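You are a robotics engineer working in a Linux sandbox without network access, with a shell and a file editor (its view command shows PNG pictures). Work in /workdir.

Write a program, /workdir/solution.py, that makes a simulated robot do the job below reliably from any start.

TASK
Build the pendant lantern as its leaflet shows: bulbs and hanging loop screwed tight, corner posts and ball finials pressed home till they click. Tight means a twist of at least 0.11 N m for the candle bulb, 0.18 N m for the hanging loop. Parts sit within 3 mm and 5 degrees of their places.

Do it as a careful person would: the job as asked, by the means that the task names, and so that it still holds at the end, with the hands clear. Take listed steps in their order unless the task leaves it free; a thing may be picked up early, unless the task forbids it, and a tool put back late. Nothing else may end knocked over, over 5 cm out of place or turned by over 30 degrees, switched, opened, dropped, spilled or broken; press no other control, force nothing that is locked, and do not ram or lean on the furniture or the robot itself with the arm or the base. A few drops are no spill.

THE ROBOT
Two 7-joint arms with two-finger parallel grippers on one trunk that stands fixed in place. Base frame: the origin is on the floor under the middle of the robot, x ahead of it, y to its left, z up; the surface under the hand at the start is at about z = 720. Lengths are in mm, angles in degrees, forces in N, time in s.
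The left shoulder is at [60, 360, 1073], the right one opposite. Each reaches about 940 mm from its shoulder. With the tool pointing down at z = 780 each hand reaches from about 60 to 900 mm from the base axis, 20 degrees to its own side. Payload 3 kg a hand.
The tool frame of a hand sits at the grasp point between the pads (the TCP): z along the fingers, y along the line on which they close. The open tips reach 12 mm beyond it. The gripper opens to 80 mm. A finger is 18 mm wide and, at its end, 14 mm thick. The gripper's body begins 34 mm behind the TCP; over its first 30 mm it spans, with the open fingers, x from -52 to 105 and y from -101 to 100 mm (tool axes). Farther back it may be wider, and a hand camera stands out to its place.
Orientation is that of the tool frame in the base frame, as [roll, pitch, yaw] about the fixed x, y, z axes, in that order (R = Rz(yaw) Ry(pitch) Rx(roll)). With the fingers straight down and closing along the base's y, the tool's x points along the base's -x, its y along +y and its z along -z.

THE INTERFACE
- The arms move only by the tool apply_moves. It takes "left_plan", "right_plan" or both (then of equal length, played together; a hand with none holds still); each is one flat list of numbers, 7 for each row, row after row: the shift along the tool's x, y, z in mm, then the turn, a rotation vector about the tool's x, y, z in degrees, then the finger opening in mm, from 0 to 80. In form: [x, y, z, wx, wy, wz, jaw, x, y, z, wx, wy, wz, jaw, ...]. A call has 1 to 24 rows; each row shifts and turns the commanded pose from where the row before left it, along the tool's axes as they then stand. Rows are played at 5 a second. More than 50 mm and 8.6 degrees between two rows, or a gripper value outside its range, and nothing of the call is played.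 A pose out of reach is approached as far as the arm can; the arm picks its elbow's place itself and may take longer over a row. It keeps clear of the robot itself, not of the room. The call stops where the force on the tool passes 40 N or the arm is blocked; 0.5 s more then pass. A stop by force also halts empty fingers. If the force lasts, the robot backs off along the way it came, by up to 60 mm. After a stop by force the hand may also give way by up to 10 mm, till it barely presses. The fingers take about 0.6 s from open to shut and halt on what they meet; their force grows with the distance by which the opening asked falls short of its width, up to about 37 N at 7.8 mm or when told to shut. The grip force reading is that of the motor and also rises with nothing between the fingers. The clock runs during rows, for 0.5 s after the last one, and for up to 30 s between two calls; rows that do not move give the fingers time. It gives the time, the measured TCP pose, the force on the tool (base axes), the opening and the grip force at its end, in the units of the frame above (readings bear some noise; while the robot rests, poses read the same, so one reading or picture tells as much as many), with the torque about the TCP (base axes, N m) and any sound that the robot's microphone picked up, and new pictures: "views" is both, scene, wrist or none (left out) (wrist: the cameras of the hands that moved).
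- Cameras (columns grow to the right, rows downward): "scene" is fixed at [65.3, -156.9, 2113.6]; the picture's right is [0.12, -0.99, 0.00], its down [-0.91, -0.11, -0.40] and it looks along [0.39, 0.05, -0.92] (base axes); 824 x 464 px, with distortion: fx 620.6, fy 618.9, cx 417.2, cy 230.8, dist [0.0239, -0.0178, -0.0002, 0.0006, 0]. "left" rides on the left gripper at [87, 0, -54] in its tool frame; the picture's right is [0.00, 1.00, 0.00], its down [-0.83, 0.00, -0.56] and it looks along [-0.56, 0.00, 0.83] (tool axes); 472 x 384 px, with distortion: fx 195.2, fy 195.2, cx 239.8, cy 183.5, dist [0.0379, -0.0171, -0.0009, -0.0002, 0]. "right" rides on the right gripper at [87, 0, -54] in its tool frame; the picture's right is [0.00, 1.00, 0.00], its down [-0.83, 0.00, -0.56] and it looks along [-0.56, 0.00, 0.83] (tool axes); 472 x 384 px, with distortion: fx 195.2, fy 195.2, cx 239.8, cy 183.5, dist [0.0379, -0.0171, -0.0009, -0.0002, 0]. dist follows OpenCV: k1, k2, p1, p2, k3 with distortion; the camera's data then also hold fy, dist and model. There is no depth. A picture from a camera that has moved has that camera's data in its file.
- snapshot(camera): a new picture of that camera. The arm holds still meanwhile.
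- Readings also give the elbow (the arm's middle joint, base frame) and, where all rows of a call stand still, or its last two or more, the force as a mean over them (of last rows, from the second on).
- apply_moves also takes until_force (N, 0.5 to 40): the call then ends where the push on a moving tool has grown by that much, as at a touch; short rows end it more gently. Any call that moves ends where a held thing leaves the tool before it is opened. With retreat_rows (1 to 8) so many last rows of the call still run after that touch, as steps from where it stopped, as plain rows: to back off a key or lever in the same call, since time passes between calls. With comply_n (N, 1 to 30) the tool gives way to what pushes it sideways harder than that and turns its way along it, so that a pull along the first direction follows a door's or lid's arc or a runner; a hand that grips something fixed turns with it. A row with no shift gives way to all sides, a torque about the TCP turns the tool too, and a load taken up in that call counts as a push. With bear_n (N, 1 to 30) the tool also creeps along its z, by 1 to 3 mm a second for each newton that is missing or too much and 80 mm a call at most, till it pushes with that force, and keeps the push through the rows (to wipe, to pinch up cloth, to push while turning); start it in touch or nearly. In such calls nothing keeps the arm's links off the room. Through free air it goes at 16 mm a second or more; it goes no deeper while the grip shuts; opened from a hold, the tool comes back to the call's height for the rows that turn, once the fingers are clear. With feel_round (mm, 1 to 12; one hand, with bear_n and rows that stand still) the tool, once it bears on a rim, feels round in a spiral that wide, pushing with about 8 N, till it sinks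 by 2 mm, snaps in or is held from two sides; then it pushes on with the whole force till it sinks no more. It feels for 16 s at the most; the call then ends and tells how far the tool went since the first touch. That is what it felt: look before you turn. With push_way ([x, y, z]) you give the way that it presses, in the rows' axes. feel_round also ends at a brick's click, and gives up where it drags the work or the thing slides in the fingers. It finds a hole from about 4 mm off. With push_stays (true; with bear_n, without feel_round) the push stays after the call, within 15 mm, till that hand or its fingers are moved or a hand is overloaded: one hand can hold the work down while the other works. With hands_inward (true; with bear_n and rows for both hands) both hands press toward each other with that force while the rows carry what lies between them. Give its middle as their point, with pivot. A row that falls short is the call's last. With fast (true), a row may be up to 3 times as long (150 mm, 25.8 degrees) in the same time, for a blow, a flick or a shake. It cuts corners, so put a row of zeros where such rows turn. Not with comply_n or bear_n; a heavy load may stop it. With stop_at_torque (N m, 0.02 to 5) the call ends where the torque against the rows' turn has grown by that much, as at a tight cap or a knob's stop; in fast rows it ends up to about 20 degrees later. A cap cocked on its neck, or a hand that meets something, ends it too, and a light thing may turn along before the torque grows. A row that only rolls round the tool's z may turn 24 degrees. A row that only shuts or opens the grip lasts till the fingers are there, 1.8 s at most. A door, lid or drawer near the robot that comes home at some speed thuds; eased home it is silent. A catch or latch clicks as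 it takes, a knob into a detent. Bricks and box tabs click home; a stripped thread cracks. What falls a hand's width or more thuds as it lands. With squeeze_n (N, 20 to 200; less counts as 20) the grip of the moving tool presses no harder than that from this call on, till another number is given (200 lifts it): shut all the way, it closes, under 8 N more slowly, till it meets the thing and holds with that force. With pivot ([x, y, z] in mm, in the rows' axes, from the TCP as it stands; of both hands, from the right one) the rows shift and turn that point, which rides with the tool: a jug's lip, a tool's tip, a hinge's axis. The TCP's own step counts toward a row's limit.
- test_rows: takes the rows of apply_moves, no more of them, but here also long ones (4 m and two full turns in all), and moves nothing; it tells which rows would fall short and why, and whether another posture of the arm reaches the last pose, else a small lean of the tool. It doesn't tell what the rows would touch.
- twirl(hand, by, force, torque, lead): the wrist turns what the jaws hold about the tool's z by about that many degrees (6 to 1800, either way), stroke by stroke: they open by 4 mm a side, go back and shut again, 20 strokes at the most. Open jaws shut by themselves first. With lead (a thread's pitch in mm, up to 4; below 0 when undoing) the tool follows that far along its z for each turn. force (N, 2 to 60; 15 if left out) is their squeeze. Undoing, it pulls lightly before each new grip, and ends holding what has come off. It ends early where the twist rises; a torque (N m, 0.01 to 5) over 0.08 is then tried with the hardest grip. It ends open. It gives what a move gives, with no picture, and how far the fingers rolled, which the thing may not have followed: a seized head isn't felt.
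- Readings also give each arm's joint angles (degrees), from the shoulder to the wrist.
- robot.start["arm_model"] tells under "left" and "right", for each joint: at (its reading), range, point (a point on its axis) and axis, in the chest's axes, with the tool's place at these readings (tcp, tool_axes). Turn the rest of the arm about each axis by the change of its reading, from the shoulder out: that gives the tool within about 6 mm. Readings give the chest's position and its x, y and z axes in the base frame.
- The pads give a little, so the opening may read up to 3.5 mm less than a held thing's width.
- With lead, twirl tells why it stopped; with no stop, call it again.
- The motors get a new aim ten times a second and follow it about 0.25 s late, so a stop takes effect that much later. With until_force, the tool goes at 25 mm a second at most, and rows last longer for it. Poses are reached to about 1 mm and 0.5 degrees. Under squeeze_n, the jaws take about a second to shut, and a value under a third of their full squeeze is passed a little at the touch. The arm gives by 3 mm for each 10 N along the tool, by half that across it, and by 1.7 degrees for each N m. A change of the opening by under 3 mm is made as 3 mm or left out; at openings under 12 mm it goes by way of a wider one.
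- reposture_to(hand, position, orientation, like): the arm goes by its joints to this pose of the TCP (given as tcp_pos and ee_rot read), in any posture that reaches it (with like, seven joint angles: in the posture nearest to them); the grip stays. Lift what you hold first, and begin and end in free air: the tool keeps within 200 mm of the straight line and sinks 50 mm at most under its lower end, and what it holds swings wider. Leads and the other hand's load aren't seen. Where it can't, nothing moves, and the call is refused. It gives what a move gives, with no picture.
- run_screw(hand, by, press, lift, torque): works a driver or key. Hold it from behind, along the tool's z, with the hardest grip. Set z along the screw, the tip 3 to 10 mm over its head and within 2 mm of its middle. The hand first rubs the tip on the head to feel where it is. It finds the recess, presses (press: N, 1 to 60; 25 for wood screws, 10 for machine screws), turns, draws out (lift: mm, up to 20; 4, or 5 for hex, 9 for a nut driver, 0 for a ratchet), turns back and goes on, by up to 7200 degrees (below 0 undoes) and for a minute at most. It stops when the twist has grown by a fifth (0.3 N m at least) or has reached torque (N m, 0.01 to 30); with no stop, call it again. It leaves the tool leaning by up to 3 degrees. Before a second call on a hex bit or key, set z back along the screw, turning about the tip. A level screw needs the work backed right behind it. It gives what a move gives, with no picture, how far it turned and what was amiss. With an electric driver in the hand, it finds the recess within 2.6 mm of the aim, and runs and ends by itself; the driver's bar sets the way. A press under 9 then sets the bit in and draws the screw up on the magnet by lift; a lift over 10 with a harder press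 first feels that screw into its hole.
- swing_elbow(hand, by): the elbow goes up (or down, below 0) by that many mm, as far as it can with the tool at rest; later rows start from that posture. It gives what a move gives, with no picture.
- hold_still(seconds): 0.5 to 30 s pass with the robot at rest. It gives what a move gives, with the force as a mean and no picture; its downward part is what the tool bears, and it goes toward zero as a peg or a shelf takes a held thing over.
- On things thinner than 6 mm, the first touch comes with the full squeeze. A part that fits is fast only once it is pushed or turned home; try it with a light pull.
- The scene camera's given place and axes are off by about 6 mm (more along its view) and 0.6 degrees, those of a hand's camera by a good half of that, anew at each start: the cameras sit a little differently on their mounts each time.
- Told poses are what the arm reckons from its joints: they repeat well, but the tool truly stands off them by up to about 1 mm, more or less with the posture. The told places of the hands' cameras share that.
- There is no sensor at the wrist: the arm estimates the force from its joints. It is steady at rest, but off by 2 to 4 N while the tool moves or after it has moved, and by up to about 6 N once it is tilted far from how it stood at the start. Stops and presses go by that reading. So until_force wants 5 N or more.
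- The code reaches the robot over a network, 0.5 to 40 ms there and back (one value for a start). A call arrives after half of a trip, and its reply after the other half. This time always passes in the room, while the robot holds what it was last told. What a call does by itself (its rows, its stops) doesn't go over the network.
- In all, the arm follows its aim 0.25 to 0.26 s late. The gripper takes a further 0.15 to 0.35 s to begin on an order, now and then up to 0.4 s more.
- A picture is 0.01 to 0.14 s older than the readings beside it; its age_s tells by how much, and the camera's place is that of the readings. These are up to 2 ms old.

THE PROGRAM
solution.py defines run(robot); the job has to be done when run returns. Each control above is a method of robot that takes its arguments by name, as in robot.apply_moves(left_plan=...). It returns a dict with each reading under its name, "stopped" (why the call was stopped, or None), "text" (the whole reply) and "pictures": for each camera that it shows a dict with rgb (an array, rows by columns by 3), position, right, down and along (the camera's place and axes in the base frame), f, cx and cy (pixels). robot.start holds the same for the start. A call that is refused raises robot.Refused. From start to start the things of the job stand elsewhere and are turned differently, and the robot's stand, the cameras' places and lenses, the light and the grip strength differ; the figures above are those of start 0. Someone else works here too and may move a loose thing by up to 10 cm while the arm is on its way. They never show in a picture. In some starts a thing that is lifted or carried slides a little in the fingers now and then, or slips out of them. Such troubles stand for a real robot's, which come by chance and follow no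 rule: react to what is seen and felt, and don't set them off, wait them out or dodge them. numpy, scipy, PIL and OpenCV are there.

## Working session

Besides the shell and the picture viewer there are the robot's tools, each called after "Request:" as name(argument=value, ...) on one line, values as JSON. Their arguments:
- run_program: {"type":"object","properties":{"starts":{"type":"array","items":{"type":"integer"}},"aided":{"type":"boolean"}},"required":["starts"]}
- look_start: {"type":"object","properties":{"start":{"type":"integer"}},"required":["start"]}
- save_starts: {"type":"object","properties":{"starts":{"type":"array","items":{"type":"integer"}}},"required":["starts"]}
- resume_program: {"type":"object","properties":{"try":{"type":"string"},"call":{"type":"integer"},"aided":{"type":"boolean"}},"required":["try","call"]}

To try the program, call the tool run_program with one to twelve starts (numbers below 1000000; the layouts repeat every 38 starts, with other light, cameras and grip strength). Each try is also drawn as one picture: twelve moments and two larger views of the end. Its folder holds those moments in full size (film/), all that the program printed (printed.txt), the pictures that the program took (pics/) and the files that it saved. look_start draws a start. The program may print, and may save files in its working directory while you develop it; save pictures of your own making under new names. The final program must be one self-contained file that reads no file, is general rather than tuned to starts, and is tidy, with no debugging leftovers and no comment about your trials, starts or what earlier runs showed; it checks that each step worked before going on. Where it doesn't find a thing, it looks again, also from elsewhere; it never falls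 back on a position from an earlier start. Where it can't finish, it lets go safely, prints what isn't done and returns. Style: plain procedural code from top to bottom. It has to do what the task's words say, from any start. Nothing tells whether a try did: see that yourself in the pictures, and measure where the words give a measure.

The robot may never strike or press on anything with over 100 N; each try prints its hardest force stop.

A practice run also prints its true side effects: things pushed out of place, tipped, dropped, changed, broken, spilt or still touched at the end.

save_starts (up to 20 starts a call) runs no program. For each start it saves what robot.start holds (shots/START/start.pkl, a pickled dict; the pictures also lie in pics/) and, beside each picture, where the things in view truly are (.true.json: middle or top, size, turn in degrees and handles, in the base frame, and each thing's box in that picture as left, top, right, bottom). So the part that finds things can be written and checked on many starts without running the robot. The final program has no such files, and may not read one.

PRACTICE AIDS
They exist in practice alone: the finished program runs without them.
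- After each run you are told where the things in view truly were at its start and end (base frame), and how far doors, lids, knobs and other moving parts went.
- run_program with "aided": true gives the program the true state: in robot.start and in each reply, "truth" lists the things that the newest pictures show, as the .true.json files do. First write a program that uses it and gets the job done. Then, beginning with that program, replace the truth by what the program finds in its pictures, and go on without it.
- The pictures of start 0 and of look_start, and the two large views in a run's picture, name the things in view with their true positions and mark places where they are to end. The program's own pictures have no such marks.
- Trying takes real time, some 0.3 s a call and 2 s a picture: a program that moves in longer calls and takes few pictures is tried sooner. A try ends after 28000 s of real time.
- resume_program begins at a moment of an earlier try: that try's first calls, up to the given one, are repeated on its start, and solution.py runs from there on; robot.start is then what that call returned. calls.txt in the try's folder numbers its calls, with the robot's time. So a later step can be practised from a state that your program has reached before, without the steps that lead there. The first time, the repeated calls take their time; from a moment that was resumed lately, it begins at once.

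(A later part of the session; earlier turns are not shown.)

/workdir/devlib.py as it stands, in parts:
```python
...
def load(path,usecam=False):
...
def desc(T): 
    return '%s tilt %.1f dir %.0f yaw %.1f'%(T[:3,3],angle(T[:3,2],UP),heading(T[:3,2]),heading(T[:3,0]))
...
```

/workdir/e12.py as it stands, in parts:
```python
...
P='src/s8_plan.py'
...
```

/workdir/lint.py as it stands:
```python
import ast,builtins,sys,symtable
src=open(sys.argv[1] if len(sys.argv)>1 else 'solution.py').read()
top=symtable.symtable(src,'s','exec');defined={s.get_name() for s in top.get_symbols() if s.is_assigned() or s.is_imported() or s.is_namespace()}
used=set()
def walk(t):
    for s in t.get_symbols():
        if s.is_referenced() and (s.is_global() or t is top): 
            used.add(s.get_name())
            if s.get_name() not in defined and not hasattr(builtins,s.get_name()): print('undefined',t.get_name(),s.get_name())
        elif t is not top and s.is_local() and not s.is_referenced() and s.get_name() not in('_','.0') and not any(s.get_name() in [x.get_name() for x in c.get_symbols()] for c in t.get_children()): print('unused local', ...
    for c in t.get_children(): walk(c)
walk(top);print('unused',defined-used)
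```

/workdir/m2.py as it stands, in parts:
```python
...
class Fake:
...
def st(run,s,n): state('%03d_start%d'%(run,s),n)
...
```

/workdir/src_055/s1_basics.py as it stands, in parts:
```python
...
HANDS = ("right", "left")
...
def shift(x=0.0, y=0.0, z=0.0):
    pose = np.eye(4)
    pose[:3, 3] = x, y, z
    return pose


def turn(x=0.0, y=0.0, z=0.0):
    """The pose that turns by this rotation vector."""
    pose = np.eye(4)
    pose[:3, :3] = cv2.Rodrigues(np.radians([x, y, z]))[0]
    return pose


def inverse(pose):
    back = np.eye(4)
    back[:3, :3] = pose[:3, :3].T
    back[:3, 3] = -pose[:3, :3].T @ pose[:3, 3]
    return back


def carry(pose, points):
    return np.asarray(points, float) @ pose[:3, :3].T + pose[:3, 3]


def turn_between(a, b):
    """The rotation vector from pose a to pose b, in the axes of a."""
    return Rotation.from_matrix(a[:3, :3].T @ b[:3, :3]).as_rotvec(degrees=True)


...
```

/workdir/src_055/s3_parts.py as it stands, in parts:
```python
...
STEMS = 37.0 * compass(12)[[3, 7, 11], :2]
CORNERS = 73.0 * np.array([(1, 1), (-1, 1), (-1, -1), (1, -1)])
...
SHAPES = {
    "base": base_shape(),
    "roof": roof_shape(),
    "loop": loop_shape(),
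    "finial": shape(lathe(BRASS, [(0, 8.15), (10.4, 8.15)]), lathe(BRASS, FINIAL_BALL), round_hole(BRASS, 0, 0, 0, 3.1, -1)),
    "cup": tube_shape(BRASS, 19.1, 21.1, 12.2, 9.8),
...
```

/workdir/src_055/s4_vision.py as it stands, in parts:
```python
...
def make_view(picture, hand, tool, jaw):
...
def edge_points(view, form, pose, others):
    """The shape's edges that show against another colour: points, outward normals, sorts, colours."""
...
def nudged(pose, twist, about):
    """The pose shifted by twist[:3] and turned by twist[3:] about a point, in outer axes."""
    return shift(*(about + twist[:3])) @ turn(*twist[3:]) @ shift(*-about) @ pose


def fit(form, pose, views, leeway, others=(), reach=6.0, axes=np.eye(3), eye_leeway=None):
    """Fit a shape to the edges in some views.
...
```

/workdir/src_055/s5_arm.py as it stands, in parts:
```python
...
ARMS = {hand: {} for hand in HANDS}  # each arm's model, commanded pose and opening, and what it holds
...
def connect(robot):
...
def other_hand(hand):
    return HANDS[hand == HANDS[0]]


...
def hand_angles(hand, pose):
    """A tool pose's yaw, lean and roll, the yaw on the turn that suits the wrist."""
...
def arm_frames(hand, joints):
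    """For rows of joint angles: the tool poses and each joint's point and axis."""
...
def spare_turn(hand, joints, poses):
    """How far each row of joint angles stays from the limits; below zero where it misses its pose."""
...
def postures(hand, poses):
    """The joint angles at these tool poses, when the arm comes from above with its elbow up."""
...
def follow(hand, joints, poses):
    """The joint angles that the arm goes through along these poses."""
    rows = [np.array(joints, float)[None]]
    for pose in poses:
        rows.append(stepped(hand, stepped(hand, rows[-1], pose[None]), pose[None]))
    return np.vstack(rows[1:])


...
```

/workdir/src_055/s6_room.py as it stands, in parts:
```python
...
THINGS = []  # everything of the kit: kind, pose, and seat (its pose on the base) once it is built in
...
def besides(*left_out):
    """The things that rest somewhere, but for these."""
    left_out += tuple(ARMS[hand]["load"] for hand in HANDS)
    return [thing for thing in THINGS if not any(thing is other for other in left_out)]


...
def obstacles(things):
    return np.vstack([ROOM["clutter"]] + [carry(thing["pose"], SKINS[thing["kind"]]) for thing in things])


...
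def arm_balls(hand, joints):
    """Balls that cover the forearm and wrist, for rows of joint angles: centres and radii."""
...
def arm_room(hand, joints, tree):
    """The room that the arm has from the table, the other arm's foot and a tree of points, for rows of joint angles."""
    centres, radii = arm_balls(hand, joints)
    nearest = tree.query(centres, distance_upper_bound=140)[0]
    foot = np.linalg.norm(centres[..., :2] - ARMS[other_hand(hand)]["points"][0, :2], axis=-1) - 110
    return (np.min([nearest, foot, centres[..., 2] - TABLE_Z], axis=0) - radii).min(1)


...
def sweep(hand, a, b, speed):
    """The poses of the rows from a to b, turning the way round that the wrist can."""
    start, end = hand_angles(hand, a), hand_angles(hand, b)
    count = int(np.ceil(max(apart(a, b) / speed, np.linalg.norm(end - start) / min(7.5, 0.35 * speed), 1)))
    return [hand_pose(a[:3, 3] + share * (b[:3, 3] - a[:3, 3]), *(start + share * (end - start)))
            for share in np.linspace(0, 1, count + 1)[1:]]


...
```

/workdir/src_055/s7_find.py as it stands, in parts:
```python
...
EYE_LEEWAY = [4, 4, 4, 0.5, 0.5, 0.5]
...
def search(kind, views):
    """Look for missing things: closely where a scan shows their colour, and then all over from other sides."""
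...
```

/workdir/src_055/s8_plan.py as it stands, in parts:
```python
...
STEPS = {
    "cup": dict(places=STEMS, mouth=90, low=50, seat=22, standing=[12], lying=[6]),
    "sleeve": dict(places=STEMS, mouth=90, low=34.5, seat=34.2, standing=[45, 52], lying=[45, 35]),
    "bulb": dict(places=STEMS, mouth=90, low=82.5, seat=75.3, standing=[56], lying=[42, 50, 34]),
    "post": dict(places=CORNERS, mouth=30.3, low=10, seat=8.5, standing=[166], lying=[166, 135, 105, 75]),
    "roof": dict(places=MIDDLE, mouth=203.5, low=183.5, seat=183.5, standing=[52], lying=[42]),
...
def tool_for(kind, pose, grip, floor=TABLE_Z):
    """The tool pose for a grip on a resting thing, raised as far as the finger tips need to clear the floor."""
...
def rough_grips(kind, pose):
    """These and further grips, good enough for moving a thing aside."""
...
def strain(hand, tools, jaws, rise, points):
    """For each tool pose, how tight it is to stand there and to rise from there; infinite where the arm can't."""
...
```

View /workdir/v/a.png

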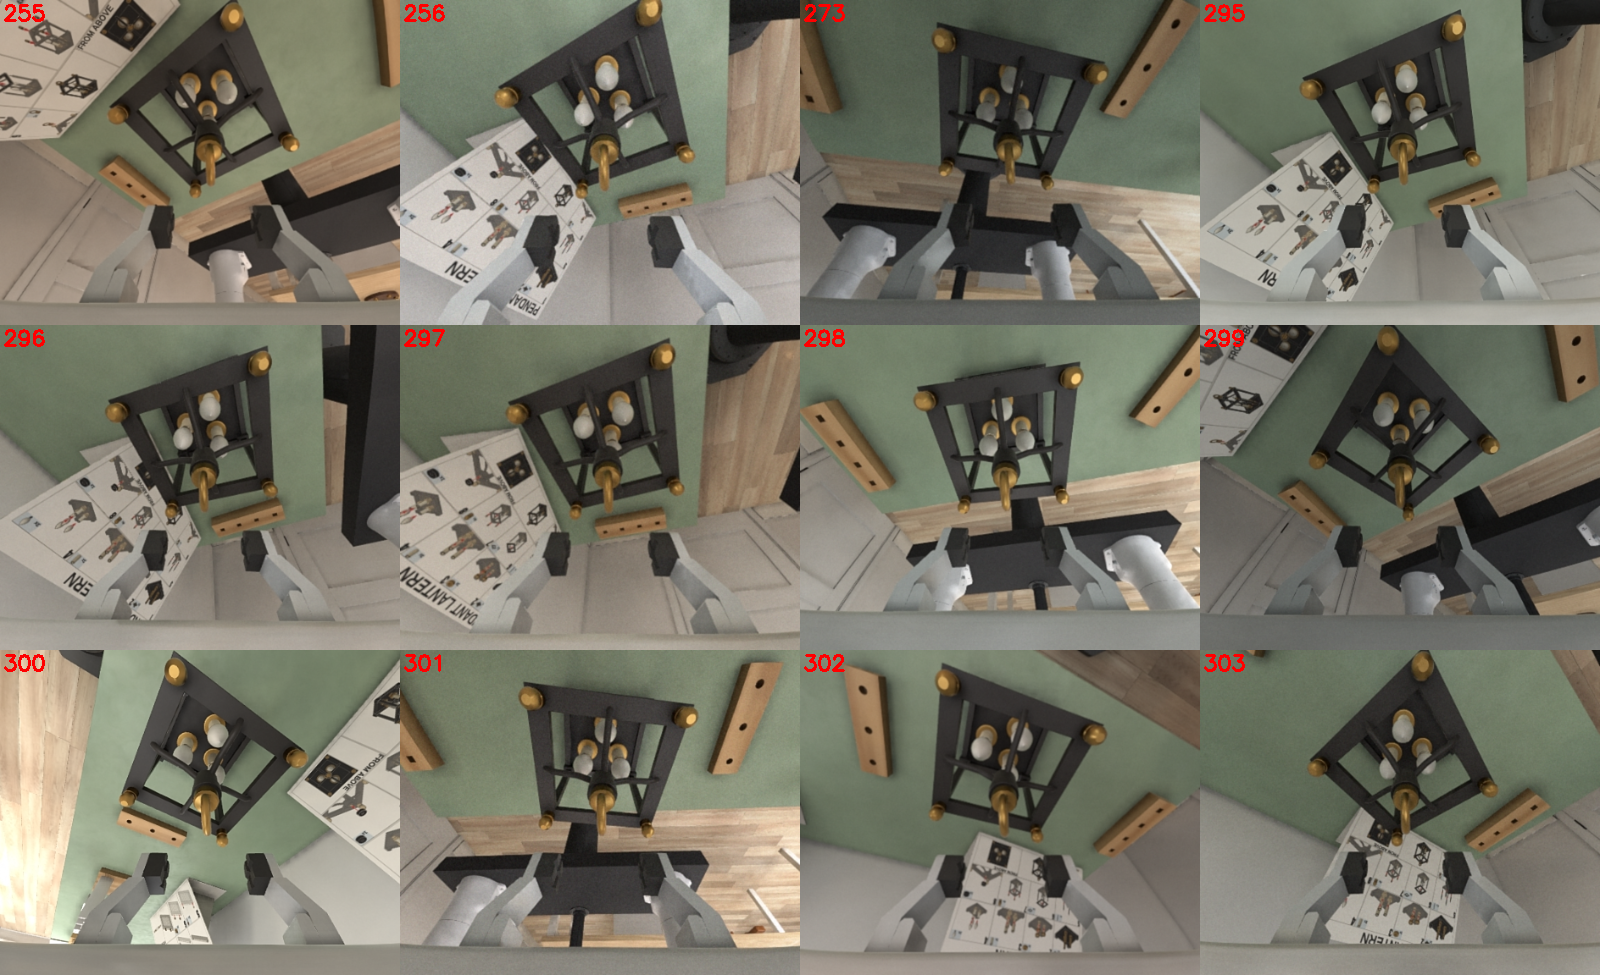

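```bash
cd /workdir && cat > z10.py <<'E'
exec(open("m2.py").read())
import re,sys
note=lambda *a:None
for run,s in ((55,246),(54,230),(54,236),(53,258)):
    L=open('runs/%03d_start%d/trace.txt'%(run,s)).read().split('\n')
    for i,l in enumerate(L):
        if l.startswith('SETBACK there is no clear'):
            j=max(k for k in range(i) if L[k].startswith('PLAN')); c=max(k for k in range(i) if L[k].startswith('CHECKPOINT'))
            st(run,s,int(L[c].split()[1])); print(run,s,L[j])
            hand=L[j].split()[2]; nums=lambda t:np.array(t.split(),float)
            br=re.findall(r'\[([^\]]*)\]',L[j]); pos,ang=nums(br[0]),nums(br[1])
            th=min(THINGS,key=lambda t:np.linalg.norm(t['pose'][:3,3]-pos))
            ways=rough_grips(th['kind'],th['pose'])
            g=min(ways,key=lambda w:np.abs(hand_angles(hand,th['pose']@inverse(w[1]))-ang).sum()+w[0]/100)[1]
            tool=tool_for(th['kind'],th['pose'],g); tree=cKDTree(obstacles(besides()))
            q=nums(re.search(r'q \[([^\]]*)\]',L[i-1]).group(1)); now=arm_frames(hand,q[None])[0][0]
            rows=sweep(hand,now,shift(z=45)@tool,30.)+sweep(hand,shift(z=45)@tool,tool,30.)
            A=follow(hand,q,rows); P=postures(hand,[tool])
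            print('  ideal',P.round(),spare_turn(hand,P,tool[None]),arm_room(hand,P,tree),'strain',strain(hand,[tool],[30],45,obstacles(besides(th))))
            print('  real ',A[-1].round(),spare_turn(hand,A,np.array(rows))[-3:],arm_room(hand,A,tree)[-4:])
            cen,rad=arm_balls(hand,A[-1:]); print('  obst',(tree.query(cen[0])[0]-rad).round(),'\n  foot',(np.linalg.norm(cen[0,:,:2]-ARMS[other_hand(hand)]['points'][0,:2],axis=1)-110-rad).round())
print(ARMS['left']['range'].tolist())
E
python3 z10.py
```

```text
55 246 PLAN finial right [462.9  28.8 727.9] tilt 86.0 dir 56 yaw 145.6 pick [55.6 -4.   0. ] to [ 572.4 -240.5  916. ] [ 91.8 -90.   -0. ]
  ideal [[ 43.  39.   1. 121.   1.  16. -12.]] [49.05] [10.57] strain [5.11]
  real  [ 36.  39.   7. 121. -12.  16.  -3.] [50.72 51.49 49.48] [49.62 24.19  6.89 -6.11]
  obst [ 85.  81.  93.  -6.  62. 136.  69. 155. 142. 207. 209. 283. 357.] 
  foot [364. 360. 357. 437. 363. 290. 431. 316. 440. 327. 366. 382. 400.]
54 230 PLAN finial right [377.5 114.  727.9] tilt 85.8 dir -71 yaw 19.0 pick [109.    4.2   0. ] to [ 472.9 -106.3  916. ] [-90.9  90.    0. ]
  ideal [[ 59.  39.  -3. 119.  -3.  25. -50.]] [54.84] [17.38] strain [3.47]
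  real  [ 39.  40.  15. 118. -28.  28. -33.] [53.71 54.79 56.08] [50.53 31.15 10.34 -8.75]
  obst [ 61.  54.  75.  -9.  54. 125.  65. 153. 130. 204. 194. 258. 327.] 
  foot [248. 240. 233. 339. 275. 216. 345. 253. 364. 279. 316. 344. 375.]
54 236 PLAN finial right [441.   63.8 727.9] tilt 86.0 dir -168 yaw -78.3 pick [ 11.7 -11.   -0. ] to [502.8   0.7 916. ] [116.2  75.    0. ]
  ideal [[ 60.  38. -10. 127.  -7.   7.  47.]] [40.31] [24.52] strain [3.13]
  real  [ 38.  38.   7. 123. -48.  14.  78.] [45.96 43.57 41.33] [ 47.5   27.42   6.26 -13.92]
  obst [ 58.  56.  80. -14.  44. 116.  64. 143. 118. 190. 179. 247. 319.] 
  foot [301. 290. 280. 396. 345. 301. 395. 325. 404. 341. 355. 373. 393.]
53 258 PLAN finial left [ 308.4 -147.6  727.8] tilt 86.0 dir 10 yaw 99.9 pick [ 9.9 -4.   0. ] to [560.9 -78.7 916. ] [-97.3 -90.   -0. ]
  ideal [[ 67.  39.  -4. 120.  -4.  20.  77.]] [41.69] [12.19] strain [4.87]
  real  [ 52.  39.   9. 119. -26.  22.  93.] [28.21 27.1  26.1 ] [ 35.71  26.4    7.33 -11.36]
  obst [ 39.  31.  57. 122.  51. -11. 151.  67. 205. 141. 209. 284. 359.] 
  foot [174. 165. 159. 165. 214. 271. 205. 282. 236. 305. 267. 299. 332.]
53 258 PLAN finial left [ 308.9 -148.2  727.8] tilt 86.0 dir 13 yaw 102.7 pick [ 12.7 -24.   -0. ] to [561.  -78.9 916. ] [ -97.6 -110.    -0. ]
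  ideal [[ 92.  43. -26. 121. -21.  19. 105.]] [13.65] [44.53] strain [5.97]
  real  [ 51.  40.  14. 116. -65.  36. 132.] [ -8.56 -10.78 -12.88] [70.12 61.01 41.16 22.7 ]
  obst [ 82.  90. 118. 129.  68.  23. 154.  91. 206. 153. 210. 282. 355.] 
  foot [134. 110.  88. 180. 181. 197. 216. 218. 254. 246. 251. 289. 328.]
[[-164.0, 164.0], [-99.0, 99.0], [-164.0, 164.0], [6.0, 174.0], [-164.0, 164.0], [-33.0, 179.0], [-209.0, 119.0]]
```

```bash
cd /workdir && cat runs/056_start298/printed.txt; ls runs/056_start298/pics | grep png | tr '\n' ' ' | sed 's/_right.png/r/g; s/_left.png/l/g' | fold -w 220; echo; grep snapshot runs/056_start298/calls.txt | awk '{printf "%s ",$1}' | fold -w 220
```

```text
Setback: a collar is no longer where it was.
Setback: the post does not sit right.
The lantern is built.
000l 000r 000_scene.png 010r 013r 017r 020r 024r 027r 032l 036l 039l 043l 046l 050l 055l 059l 062l 066l 072r 075r 079r 082r 086r 094r 098r 1001r 1006r 1009r 1012r 101r 1020r 104r 1074r 1080r 113r 120l 129l 132l 135l 138l
 147l 154r 162r 165r 169r 172r 180r 186l 194l 197l 200l 203l 212l 216l 223l 226l 230l 233l 241l 248r 255r 259r 262r 265r 273r 278r 285r 288r 291r 294r 305r 337r 344l 351l 354l 357l 360l 369l 400l 404r 411r 416r 419r 422r
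 430r 460r 465r 473r 476r 479r 482r 485r 488r 493l 496l 499l 502l 505l 508l 512l 527l 534l 538l 541l 544l 556l 559l 563l 566l 569l 572l 579r 582r 585r 588r 595r 598r 601r 605r 608r 611r 615l 618l 621l 624l 627l 630l 632r
 637r 640r 645l 653l 656l 659l 662l 671l 674l 681l 685l 688l 691l 701l 704l 711l 714l 717l 720l 729l 732l 739l 743l 746l 749l 757l 760l 772l 780l 785l 788l 791l 806r 810l 823l 830l 834l 837l 840l 852l 861r 876l 883l 888l
 891l 894l 906l 913r 925r 932r 936r 939r 942r 954r 959r 966r 970r 973r 976r 984r 987r 990r 994r 
8 11 14 17 20 23 27 30 33 36 39 42 46 49 52 55 59 62 65 68 71 78 81 84 87 95 101 108 111 114 117 125 131 138 141 144 147 155 160 167 170 173 176 184 187 194 197 200 203 211 217 224 227 230 233 241 245 252 255 258 261 271
 299 305 312 315 318 321 329 357 361 368 372 375 378 386 414 418 426 429 432 435 438 441 446 449 452 455 458 461 464 478 485 489 492 495 507 510 513 516 519 522 529 532 535 538 545 548 551 554 557 560 564 567 570 573 576
 579 581 586 589 594 601 604 607 610 619 622 629 633 636 639 648 651 658 661 664 667 676 679 686 689 692 695 703 706 718 725 730 733 736 751 755 767 774 778 781 784 796 804 818 825 830 833 836 848 854 866 873 877 880 883
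 895 899 906 910 913 916 924 927 930 934 941 945 948 951 959 1012 1018 
```

```bash
cd /workdir && python3 - <<'E'
import cv2,glob,numpy as np
I=[]
for n in (544,556,559,563,566,569,572,579,582,585,588,640):
    p=glob.glob('runs/056_start298/pics/%03d_*.png'%n)[0]
    im=cv2.resize(cv2.imread(p),(400,325));cv2.putText(im,str(n),(3,20),0,.7,(0,0,255),2);I.append(im)
cv2.imwrite('v/a.png',np.vstack([np.hstack(I[i:i+4]) for i in range(0,12,4)]))
E
grep -h "SEAT post" runs/05[345]*/trace.txt | awk '{printf "%.1f\n",int($NF*10)/10}' | sort -n | uniq -c
```

```text
     10 0.0
      3 0.4
      1 0.6
      4 0.7
     15 0.8
     76 0.9
     44 1.0
```

View /workdir/v/a.png

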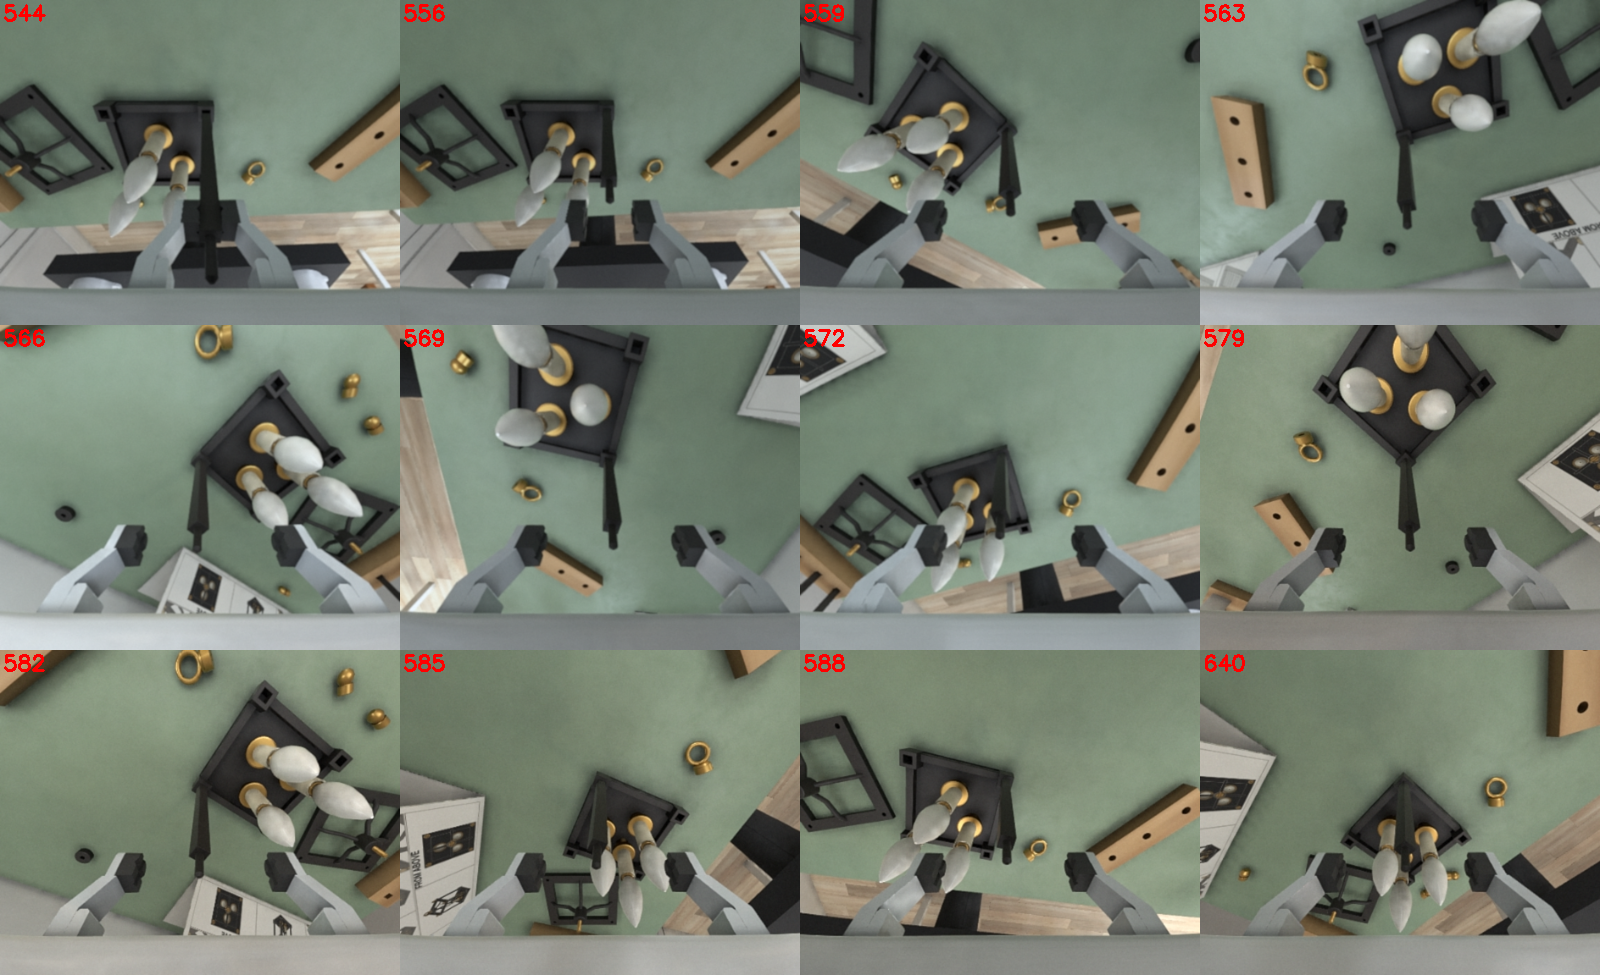

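```bash
cd /workdir && cat runs/056_start298/pics/556_left.json | tr -d '\n ' | cut -c1-700; echo; cat > z11.py <<'E'
exec(open("m2.py").read())
import json
note=lambda *a:None
connect(Fake(0))
def pv(n,d='runs/056_start298',jaw=80):
    p=glob.glob(d+'/pics/%03d_*.png'%n)[0]; h=p.split('_')[-1][:-4]
    if h=='scene': p=glob.glob(d+'/pics/%03d_left.png'%n)[0];h='left'
    c=json.load(open(p[:-4]+'.json')); c['rgb']=cv2.imread(p)[:,:,::-1].copy()
    C=shift(*c['position']);C[:3,:3]=Rotation.from_matrix(np.column_stack([c['right'],c['down'],c['along']])).as_matrix()
    N=shift(86.6,0,-54.4);s,k=0.5622,0.8270;N[:3,:3]=Rotation.from_matrix(np.column_stack([[0,1,0],[-k,0,-s],[-s,0,k]])).as_matrix()
    v=make_view(c,h,C@inverse(N),jaw);v['rgb']=c['rgb'];return v
pv(10);pv(32)
V={n:pv(n) for n in (556,559,563,566,569,572,579,582,585,588,632,637,640)}
base=shift(606,-6,720)@turn(z=-94)
built=lambda b:[(SHAPES[k],b@shift(*p,STEPS[k]['seat'])) for k in('cup','sleeve','bulb') for p in STEMS]
for h in HANDS:
    vs=[v for v in V.values() if v['hand']==h]
    for _ in range(2): b,a=fit(SHAPES['base'],base,vs,[.5,.5,0,0,0,1],built(base),8,eye_leeway=EYE_LEEWAY)
    print(h,desc(b),a)
corner=min(CORNERS,key=lambda c:np.linalg.norm(carry(base,(*c,0))[:2]-(674,-84)));seat=base@shift(*corner,8.5)
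oth=[(SHAPES['base'],base)]+built(base)
for ns in ((556,),(556,559,563),(556,559,563,566,569,572),(579,582,585,588),(632,637,640)):
    vs=[V[n] for n in ns]
    p,a=fit(SHAPES['post'],seat,vs,[1,1,3,.3,.3,2],oth); q,c=fit(SHAPES['post'],seat,vs,[2,2,6,3,3,10],oth,8)
    print(ns,(p-seat)[:3,3],'%.2f'%a,'| free',(q-seat)[:3,3],turn_between(seat,q),'%.2f'%c)
E
python3 z11.py
```

```text
{"position":[761.4,-90.7,993.7],"right":[-0.077,-0.997,-0.0012],"down":[-0.8282,0.0632,0.557],"along":[-0.5552,0.0439,-0.8305],"f":195.2,"cx":239.8,"cy":183.5,"fy":195.2,"dist":[0.0379,-0.0171,-0.0009,-0.0002,0],"model":"radial","age_s":0.024}

right [606.6   -6.62 720.  ] tilt 0.0 dir 39 yaw -94.2 0.7520808561236623
left [606.39  -6.26 720.  ] tilt 0.0 dir -30 yaw -94.3 0.7389352148813342
(556,) [-0.21 -0.37  0.9 ] 0.79 | free [ 2.66 -0.21 -1.09] [1.54 0.25 0.13] 0.77
(556, 559, 563) [-0.14 -0.8   1.04] 0.74 | free [-0.25 -0.81  1.09] [-0.13 -0.04 -0.81] 0.74
(556, 559, 563, 566, 569, 572) [-0.29 -0.76  0.69] 0.83 | free [-0.31 -0.78  0.7 ] [-0.07 -0.04 -0.62] 0.83
(579, 582, 585, 588) [ 0.27 -0.78  1.34] 0.95 | free [ 0.26 -0.82  1.36] [-0.05 -0.07  0.31] 0.95
(632, 637, 640) [ 0.51 -0.78  0.72] 0.80 | free [ 0.05 -0.86  0.16] [-0.43 -0.06  0.9 ] 0.82
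```

```bash
cd /workdir && cat >> z11.py <<'E'
print('---')
v=pv(556,jaw=28); rng=np.random.default_rng(0)
oth=built(base)+[(SHAPES['post'],seat)]
for i in range(8):
    b0=nudged(base,np.hstack([rng.normal(0,1,2),0,0,0,rng.normal(0,.4)]),base[:3,3].copy())
    p,a=fit(SHAPES['base'],b0,[v],[2,2,.7,.2,.2,1],oth)
    print((b0-base)[:3,3],(p-base)[:3,3],turn_between(base,p),'%.2f'%a,len(edge_points(v,SHAPES['base'],b0,oth)),'corner',(p@shift(*corner,8.5)-seat)[:3,3])
E
python3 z11.py | sed -n '/---/,$p'; grep -h "SEAT" runs/05[345]*/trace.txt | tr -d '[]' | awk '{m=($3>0?$3:-$3); n=($4>0?$4:-$4); if(n>m)m=n; z=($5>0?$5:-$5); if((m>2||z>3||$6<0.5)&&$6>0) print}' | sort | head -60; sed -n '478,512p' runs/056_start298/calls.txt | awk '{printf "%s:%s:%s ",$1,$2,substr($4,1,4)}'
```

```text
---
[ 0.13 -0.13  0.  ] [-5.61  0.4   0.21] [-0.02 -0.02 -0.52] 0.59 160 corner [-6.32 -0.21  0.21]
[ 0.1  -0.54  0.  ] [-5.61  0.4   0.21] [-0.02 -0.01 -0.52] 0.58 159 corner [-6.32 -0.22  0.21]
[1.3  0.95 0.  ] [-5.42  0.55  0.17] [-0.   -0.03 -0.66] 0.59 155 corner [-6.32 -0.22  0.2 ]
[-1.27 -0.62  0.  ] [-5.69  0.4   0.15] [-0.01 -0.02 -0.52] 0.59 164 corner [-6.4  -0.21  0.16]
[-2.33 -0.22  0.  ] [-5.74  0.44  0.09] [-0.   -0.02 -0.54] 0.61 173 corner [-6.48 -0.19  0.11]
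[-0.73 -0.54  0.  ] [-5.66  0.4   0.18] [-0.01 -0.02 -0.53] 0.61 153 corner [-6.38 -0.22  0.19]
[0.41 1.04 0.  ] [-5.51  0.53  0.14] [-0.01 -0.03 -0.62] 0.60 174 corner [-6.36 -0.2   0.17]
[ 1.37 -0.67  0.  ] [-5.44  0.45  0.23] [-0.01 -0.02 -0.6 ] 0.60 161 corner [-6.26 -0.25  0.24]
   SEAT post  0.   0.2 -0.1 0.43
   SEAT post  0.   0.2 -0.1 0.43
   SEAT post  0.   0.2 -0.1 0.43
478:1192.6:snap 479:1194.0:appl 480:1194.8:appl 481:1196.9:appl 482:1198.7:appl 483:1207.9:appl 484:1208.6:appl 485:1208.7:snap 486:1223.5:appl 487:1227.2:appl 488:1227.9:appl 489:1228.0:snap 490:1229.2:appl 491:1230.0:appl 492:1230.0:snap 493:1231.2:appl 494:1231.9:appl 495:1231.9:snap 496:1233.0:appl 497:1233.7:appl 498:1235.7:appl 499:1236.5:appl 500:1237.2:appl 501:1239.1:appl 502:1240.5:appl 503:1243.7:appl 504:1245.4:appl 505:1247.2:appl 506:1247.9:appl 507:1247.9:snap 508:1250.0:appl 509:1250.8:appl 510:1250.8:snap 511:1254.8:appl 512:1255.6:appl 
```

```bash
cd /workdir && md5sum solution.py final_056.py && wc -l solution.py && python3 -c "import ast;ast.parse(open('solution.py').read());print('ok')" && grep -nE "open\(|truth|pickle|imwrite|\.save\(|np\.load|start [0-9]|trial|debug" solution.py | head -20; ls -d */ | head -30
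```

```text
51dad74d858033b69f55091fac68718c  solution.py
51dad74d858033b69f55091fac68718c  final_056.py
2220 solution.py
ok
__pycache__/
pics/
runs/
shots/
src/
src_029/
src_030/
src_032b/
src_036/
src_038/
src_039/
src_043/
src_048/
src_049/
src_050/
src_053/
src_054/
src_055/
start0/
v/
```

```bash
cd /workdir && cat sb.sh; cat ends.py; ls tries 2>/dev/null | tail -30
```

```text
#!/bin/bash
# sb.sh run [starts]: setbacks
r=$(printf %03d $1); shift
for d in $(if [ $# = 0 ]; then ls -dv runs/${r}_*; else for s in "$@"; do echo runs/${r}_start$s; done; fi); do
echo "== $d: $(awk '/^#/{n=$1} /^SETBACK/{s=$0; sub(/ \[.*/,"",s); print n, substr(s,9,48)}' $d/trace.txt | sed 's/the //g' | tr '\n' ';')"; done
import cv2,glob,sys,numpy as np
I=[]
for d in sorted(glob.glob('runs/%03d_*'%int(sys.argv[1]))):
    P=sorted(glob.glob(d+'/pics/*.png'),key=lambda p:int(p.split('/')[-1].split('_')[0]))
    im=cv2.resize(cv2.imread(P[-1]),(400,325));cv2.putText(im,d.split('start')[1],(3,20),0,.7,(0,0,255),2);I.append(im)
I+=[0*I[0]]*(-len(I)%4)
cv2.imwrite('v/a.png',np.vstack([np.hstack(I[i:i+4]) for i in range(0,len(I),4)]))
```

```bash
cd /workdir && for d in $(ls -dv runs/056_*); do echo "== $d"; cat $d/printed.txt | cut -c1-160; done; ls runs/056_start255
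```

```text
== runs/056_start255
Setback: a cup is no longer where it was.
Setback: the cup slipped out of the fingers.
The lantern is built.
== runs/056_start256
Setback: the bulb slipped out of the fingers.
Setback: the post slid in the fingers.
Setback: the finial slipped out of the fingers.
Setback: it took a push to get at a finial.
Setback: it took a push to get at a finial.
Setback: the finial slipped out of the fingers.
Setback: the finial slipped out of the fingers.
The lantern is built.
== runs/056_start273
The lantern is built.
== runs/056_start295
Setback: it took a push to get at a bulb.
Setback: the finial slipped out of the fingers.
Setback: the finial slipped out of the fingers.
Setback: the finial slipped out of the fingers.
The lantern is built.
== runs/056_start296
Setback: the cup slipped out of the fingers.
Setback: a collar is no longer where it was.
Setback: a collar is no longer where it was.
Setback: the post slid in the fingers.
Setback: there is no clear way for the left hand.
Setback: there is no clear way for the left hand.
Setback: there is no clear way for the left hand.
Setback: there is no clear way for the left hand.
Setback: the finial slipped out of the fingers.
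The lantern is built.
== runs/056_start297
The lantern is built.
== runs/056_start298
Setback: a collar is no longer where it was.
Setback: the post does not sit right.
The lantern is built.
== runs/056_start299
The lantern is built.
== runs/056_start300
The lantern is built.
== runs/056_start301
Setback: the finial slipped out of the fingers.
The lantern is built.
== runs/056_start302
Setback: the cup slipped out of the fingers.
Setback: the sleeve slipped out of the fingers.
Setback: the post slipped out of the fingers.
Setback: the post slipped out of the fingers.
The lantern is built.
== runs/056_start303
Setback: a finial is no longer where it was.
The lantern is built.
calls.txt
film
film.png
pics
printed.txt
solution.py
```

```bash
cd /workdir && python3 lint.py | grep -v "unused local"; sed -n 1,40p solution.py; echo ...; grep -nE "#" solution.py | cut -c1-170 | head -120; echo; tail -120 solution.py
```

```text
unused {'core', 'run', 'skin'}
"""Build the pendant lantern in the order of its leaflet.

Lengths are in mm, angles in degrees, forces in N. A pose is a 4 x 4 matrix. A part's own
frame has its origin in the middle of its foot and z up along its axis, as it sits when built.
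"""
import itertools

import cv2
import numpy as np
from scipy import ndimage
from scipy.spatial import ConvexHull, cKDTree
from scipy.spatial.transform import Rotation

HANDS = ("right", "left")
TABLE_Z = 720.0
UP = np.array([0.0, 0.0, 1.0])


# ---------------------------------------------------------------- poses

def unit(v):
    v = np.asarray(v, float)
    return v / np.maximum(np.linalg.norm(v, axis=-1, keepdims=True), 1e-9)


def shift(x=0.0, y=0.0, z=0.0):
    pose = np.eye(4)
    pose[:3, 3] = x, y, z
    return pose


def turn(x=0.0, y=0.0, z=0.0):
    """The pose that turns by this rotation vector."""
    pose = np.eye(4)
    pose[:3, :3] = cv2.Rodrigues(np.radians([x, y, z]))[0]
    return pose


def inverse(pose):
    back = np.eye(4)
...
19:# ---------------------------------------------------------------- poses
71:# ---------------------------------------------------------------- shapes
185:# ---------------------------------------------------------------- the kit
256:# ---------------------------------------------------------------- pictures
258:EYES = {}  # each hand camera's pose in its tool frame
259:TINTS = {}  # the table's hue in each hand camera
356:# ---------------------------------------------------------------- fitting shapes to edges
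477:# ---------------------------------------------------------------- the arms
479:LINK = {"clicked": False}  # the robot, its latest readings, and whether the part in work has clicked
480:ARMS = {hand: {} for hand in HANDS}  # each arm's model, commanded pose and opening, and what it holds
586:    low = low + (0, 0, 0, 28, 0, 0, 0)  # the elbow is straight well before its stop
681:# ---------------------------------------------------------------- room to move
683:THINGS = []  # everything of the kit: kind, pose, and seat (its pose on the base) once it is built in
684:ROOM = {"edges": np.zeros((1, 3)), "clutter": np.zeros((0, 3))}  # the table's edges, and whatever else stands on it
690:SURVEY_Z = TABLE_Z + 320.0  # a hand at this height clears everything on the table
922:# ---------------------------------------------------------------- finding things
926:# The height of its foot and its tilt, for each part that can lie on its side.
930:ANY_WAY = [4, 4, 4, 12, 12, 12]  # the leeway of a thing that does not rest flat
1134:    for height in np.arange(4, 290, cell):  # a leaflet leans back; the rest is as high as the views allow
1233:# ---------------------------------------------------------------- finding a part that has strayed
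1319:# ---------------------------------------------------------------- planning
1322:# The leaflet's steps. Heights are those of a part's foot over the table: where it meets what takes it,
1323:# how low the hand brings it, and where it ends. It is gripped so far up its axis, standing and lying.
1335:# How the tool may lean from the axis of a standing and of a lying part, and what that costs.
1338:# Where a lying part can be gripped by its end faces: so far up its axis, and so far over it.
1340:HARD = 25.0  # a cost at which a hand has hardly any room
1390:    square = [(cost, tool) for cost, tool in tools if not 0.6 < abs(tool[:3, 1] @ pose[:3, 2]) < 0.9]  # on flanks or end faces
1416:        bent_back = np.maximum(5 - joints[:, 5], 0).reshape(2, -1).max(0)  # the wrist may swing round on its way there
1596:# ---------------------------------------------------------------- handling
1598:# For each thread: its pitch, the twist to reach, the room wanted for a stroke, and the turn that is made in plain
1599:# strokes. These open wide on their way back, which a twirl does not, and so they don't drag the loop's flat ring.
1632:    if not best_views(kind, thing["pose"], [view], others, 1):  # hidden from here; the grip will tell
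1635:    if agree < 0.5 and not on_base(pose):  # it may lean on a neighbour
1767:        if -reading(hand, "force")[2] > weight + 9:  # the part holds fast, and what took it comes up with it
1953:# ---------------------------------------------------------------- the job
1955:FAILED = []  # the hands and tool poses at which a carry of the present step has ended in a setback

    """Whether a part is easy to get at in its turn, or no harder than now after one of the steps before that."""
    if effort(thing, outlook(thing, thing["kind"])) < HARD:
        return True
    most = min(effort(thing, obstacles(besides(thing))) + 2, HARD)
    return any(effort(thing, outlook(thing, stage)) < most for stage in ORDER[ORDER.index(step):ORDER.index(thing["kind"])])


def clear_ahead(step):
    """Before a step, move parts aside that the hands could hardly get at from then on."""
    for kind in ORDER[ORDER.index(step):]:
        for thing in loose(kind):
            for _ in range(4):
                if can_wait(thing, step):
                    break
                plan = way_aside(thing) or way_to_room(thing)
                if plan is None:
                    push_out(thing)
                if plan is None or transfer(*plan) and plan[0] is thing:
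                    break


def open_places(kind):
    taken = [thing["seat"][:2, 3] for thing in every(kind) if thing["seat"] is not None]
    return [place for place in seat_order(kind) if not any(np.allclose(place, other) for other in taken)]


def to_do():
    """The kind of each part that is not built in yet, in the leaflet's order."""
    return [kind for kind in ORDER for _ in range(missing(kind) + len(loose(kind)))]


def put_back(hand):
    """Put the held thing back where it came from, or else on a free spot of the table."""
    thing, aim = ARMS[hand]["load"], ARMS[hand]["aim"]
    home = thing["pose"]
    away = (aim @ thing["grip"] - home)[:3, 3]
    if np.linalg.norm(away[:2]) < 8 and lower(hand, shift(z=-away[2]) @ aim, 3.0) < LIFT - 7:
        let_go(hand, home)
        return
    lower(hand, shift(z=30) @ aim, 5.0, 15.0)
    try:
        set_down(hand, home, LIFT)
    except Setback:
        if not holds(hand):
            raise
        lowest = carry(home, SHAPES[thing["kind"]]["corners"])[:, 2].min()
        lower(hand, shift(z=30) @ ARMS[hand]["aim"], 5.0, 15.0)
        set_down(hand, shift(*free_spots(thing)[0] - (*middle_of(thing["kind"], home)[:2], lowest)) @ home, LIFT)


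def free_hand(hand):
    """After a setback, put back what the hand still holds and lift it clear."""
    arm = ARMS[hand]
    if arm["load"] and holds(hand):
        put_back(hand)
    else:
        arm["load"] = None
        set_jaws(hand, arm["jaw"] or reading(hand, "grip_width") + 10)
        if arm["aim"][2, 3] < SURVEY_Z:
            rise(hand, 20)


def look_over():
    """Free both hands and find out where everything is."""
    for hand in HANDS:
        free_hand(hand)
    views = scan()
    if "backdrops" in ROOM:
        take_stock(views)
    else:
        first_survey(views)
    drop_false_finds()
    for kind in filter(missing, STEPS):
        search(kind, views)


def build():
    """Work through the leaflet. After a setback, look the table over and try again."""
    setbacks, cleared, unsure = 0, None, True
    while setbacks < 7 and (unsure or to_do()):
        try:
            if unsure:
                look_over()
                unsure, cleared = False, None
            kind = to_do()[0]
            if cleared != kind and setbacks < 3:
                clear_ahead(kind)
                cleared = kind
            build_in(kind, open_places(kind))
            setbacks = 0
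            FAILED.clear()
        except Setback as setback:
            print(f"Setback: {setback}.")
            setbacks, unsure = setbacks + 1, True


def put_down_here(hand):
    """Lower what the hand holds till it touches, and let go."""
    if ARMS[hand]["load"]:
        lower(hand, shift(z=TABLE_Z + 14 - ARMS[hand]["aim"][2, 3]) @ ARMS[hand]["aim"], 4.0)
        let_go(hand, tool_pose(hand) @ ARMS[hand]["load"]["grip"])


def withdraw():
    """End with both hands empty and clear of the work, and tell what is not done."""
    for hand, action in itertools.product(HANDS, (free_hand, put_down_here, park)):
        try:
            action(hand)
        except Setback as setback:
            print(f"Setback: {setback}.")
    print(f"Not built in: {', '.join(to_do())}." if to_do() else "The lantern is built.")


def run(robot):
    connect(robot)
    for hand in HANDS:
        aim = ARMS[hand]["aim"]
        play(hand, line(aim, shift(z=max(SURVEY_Z - aim[2, 3], 0) + 2) @ aim, 30.0))
    build()
    withdraw()
```

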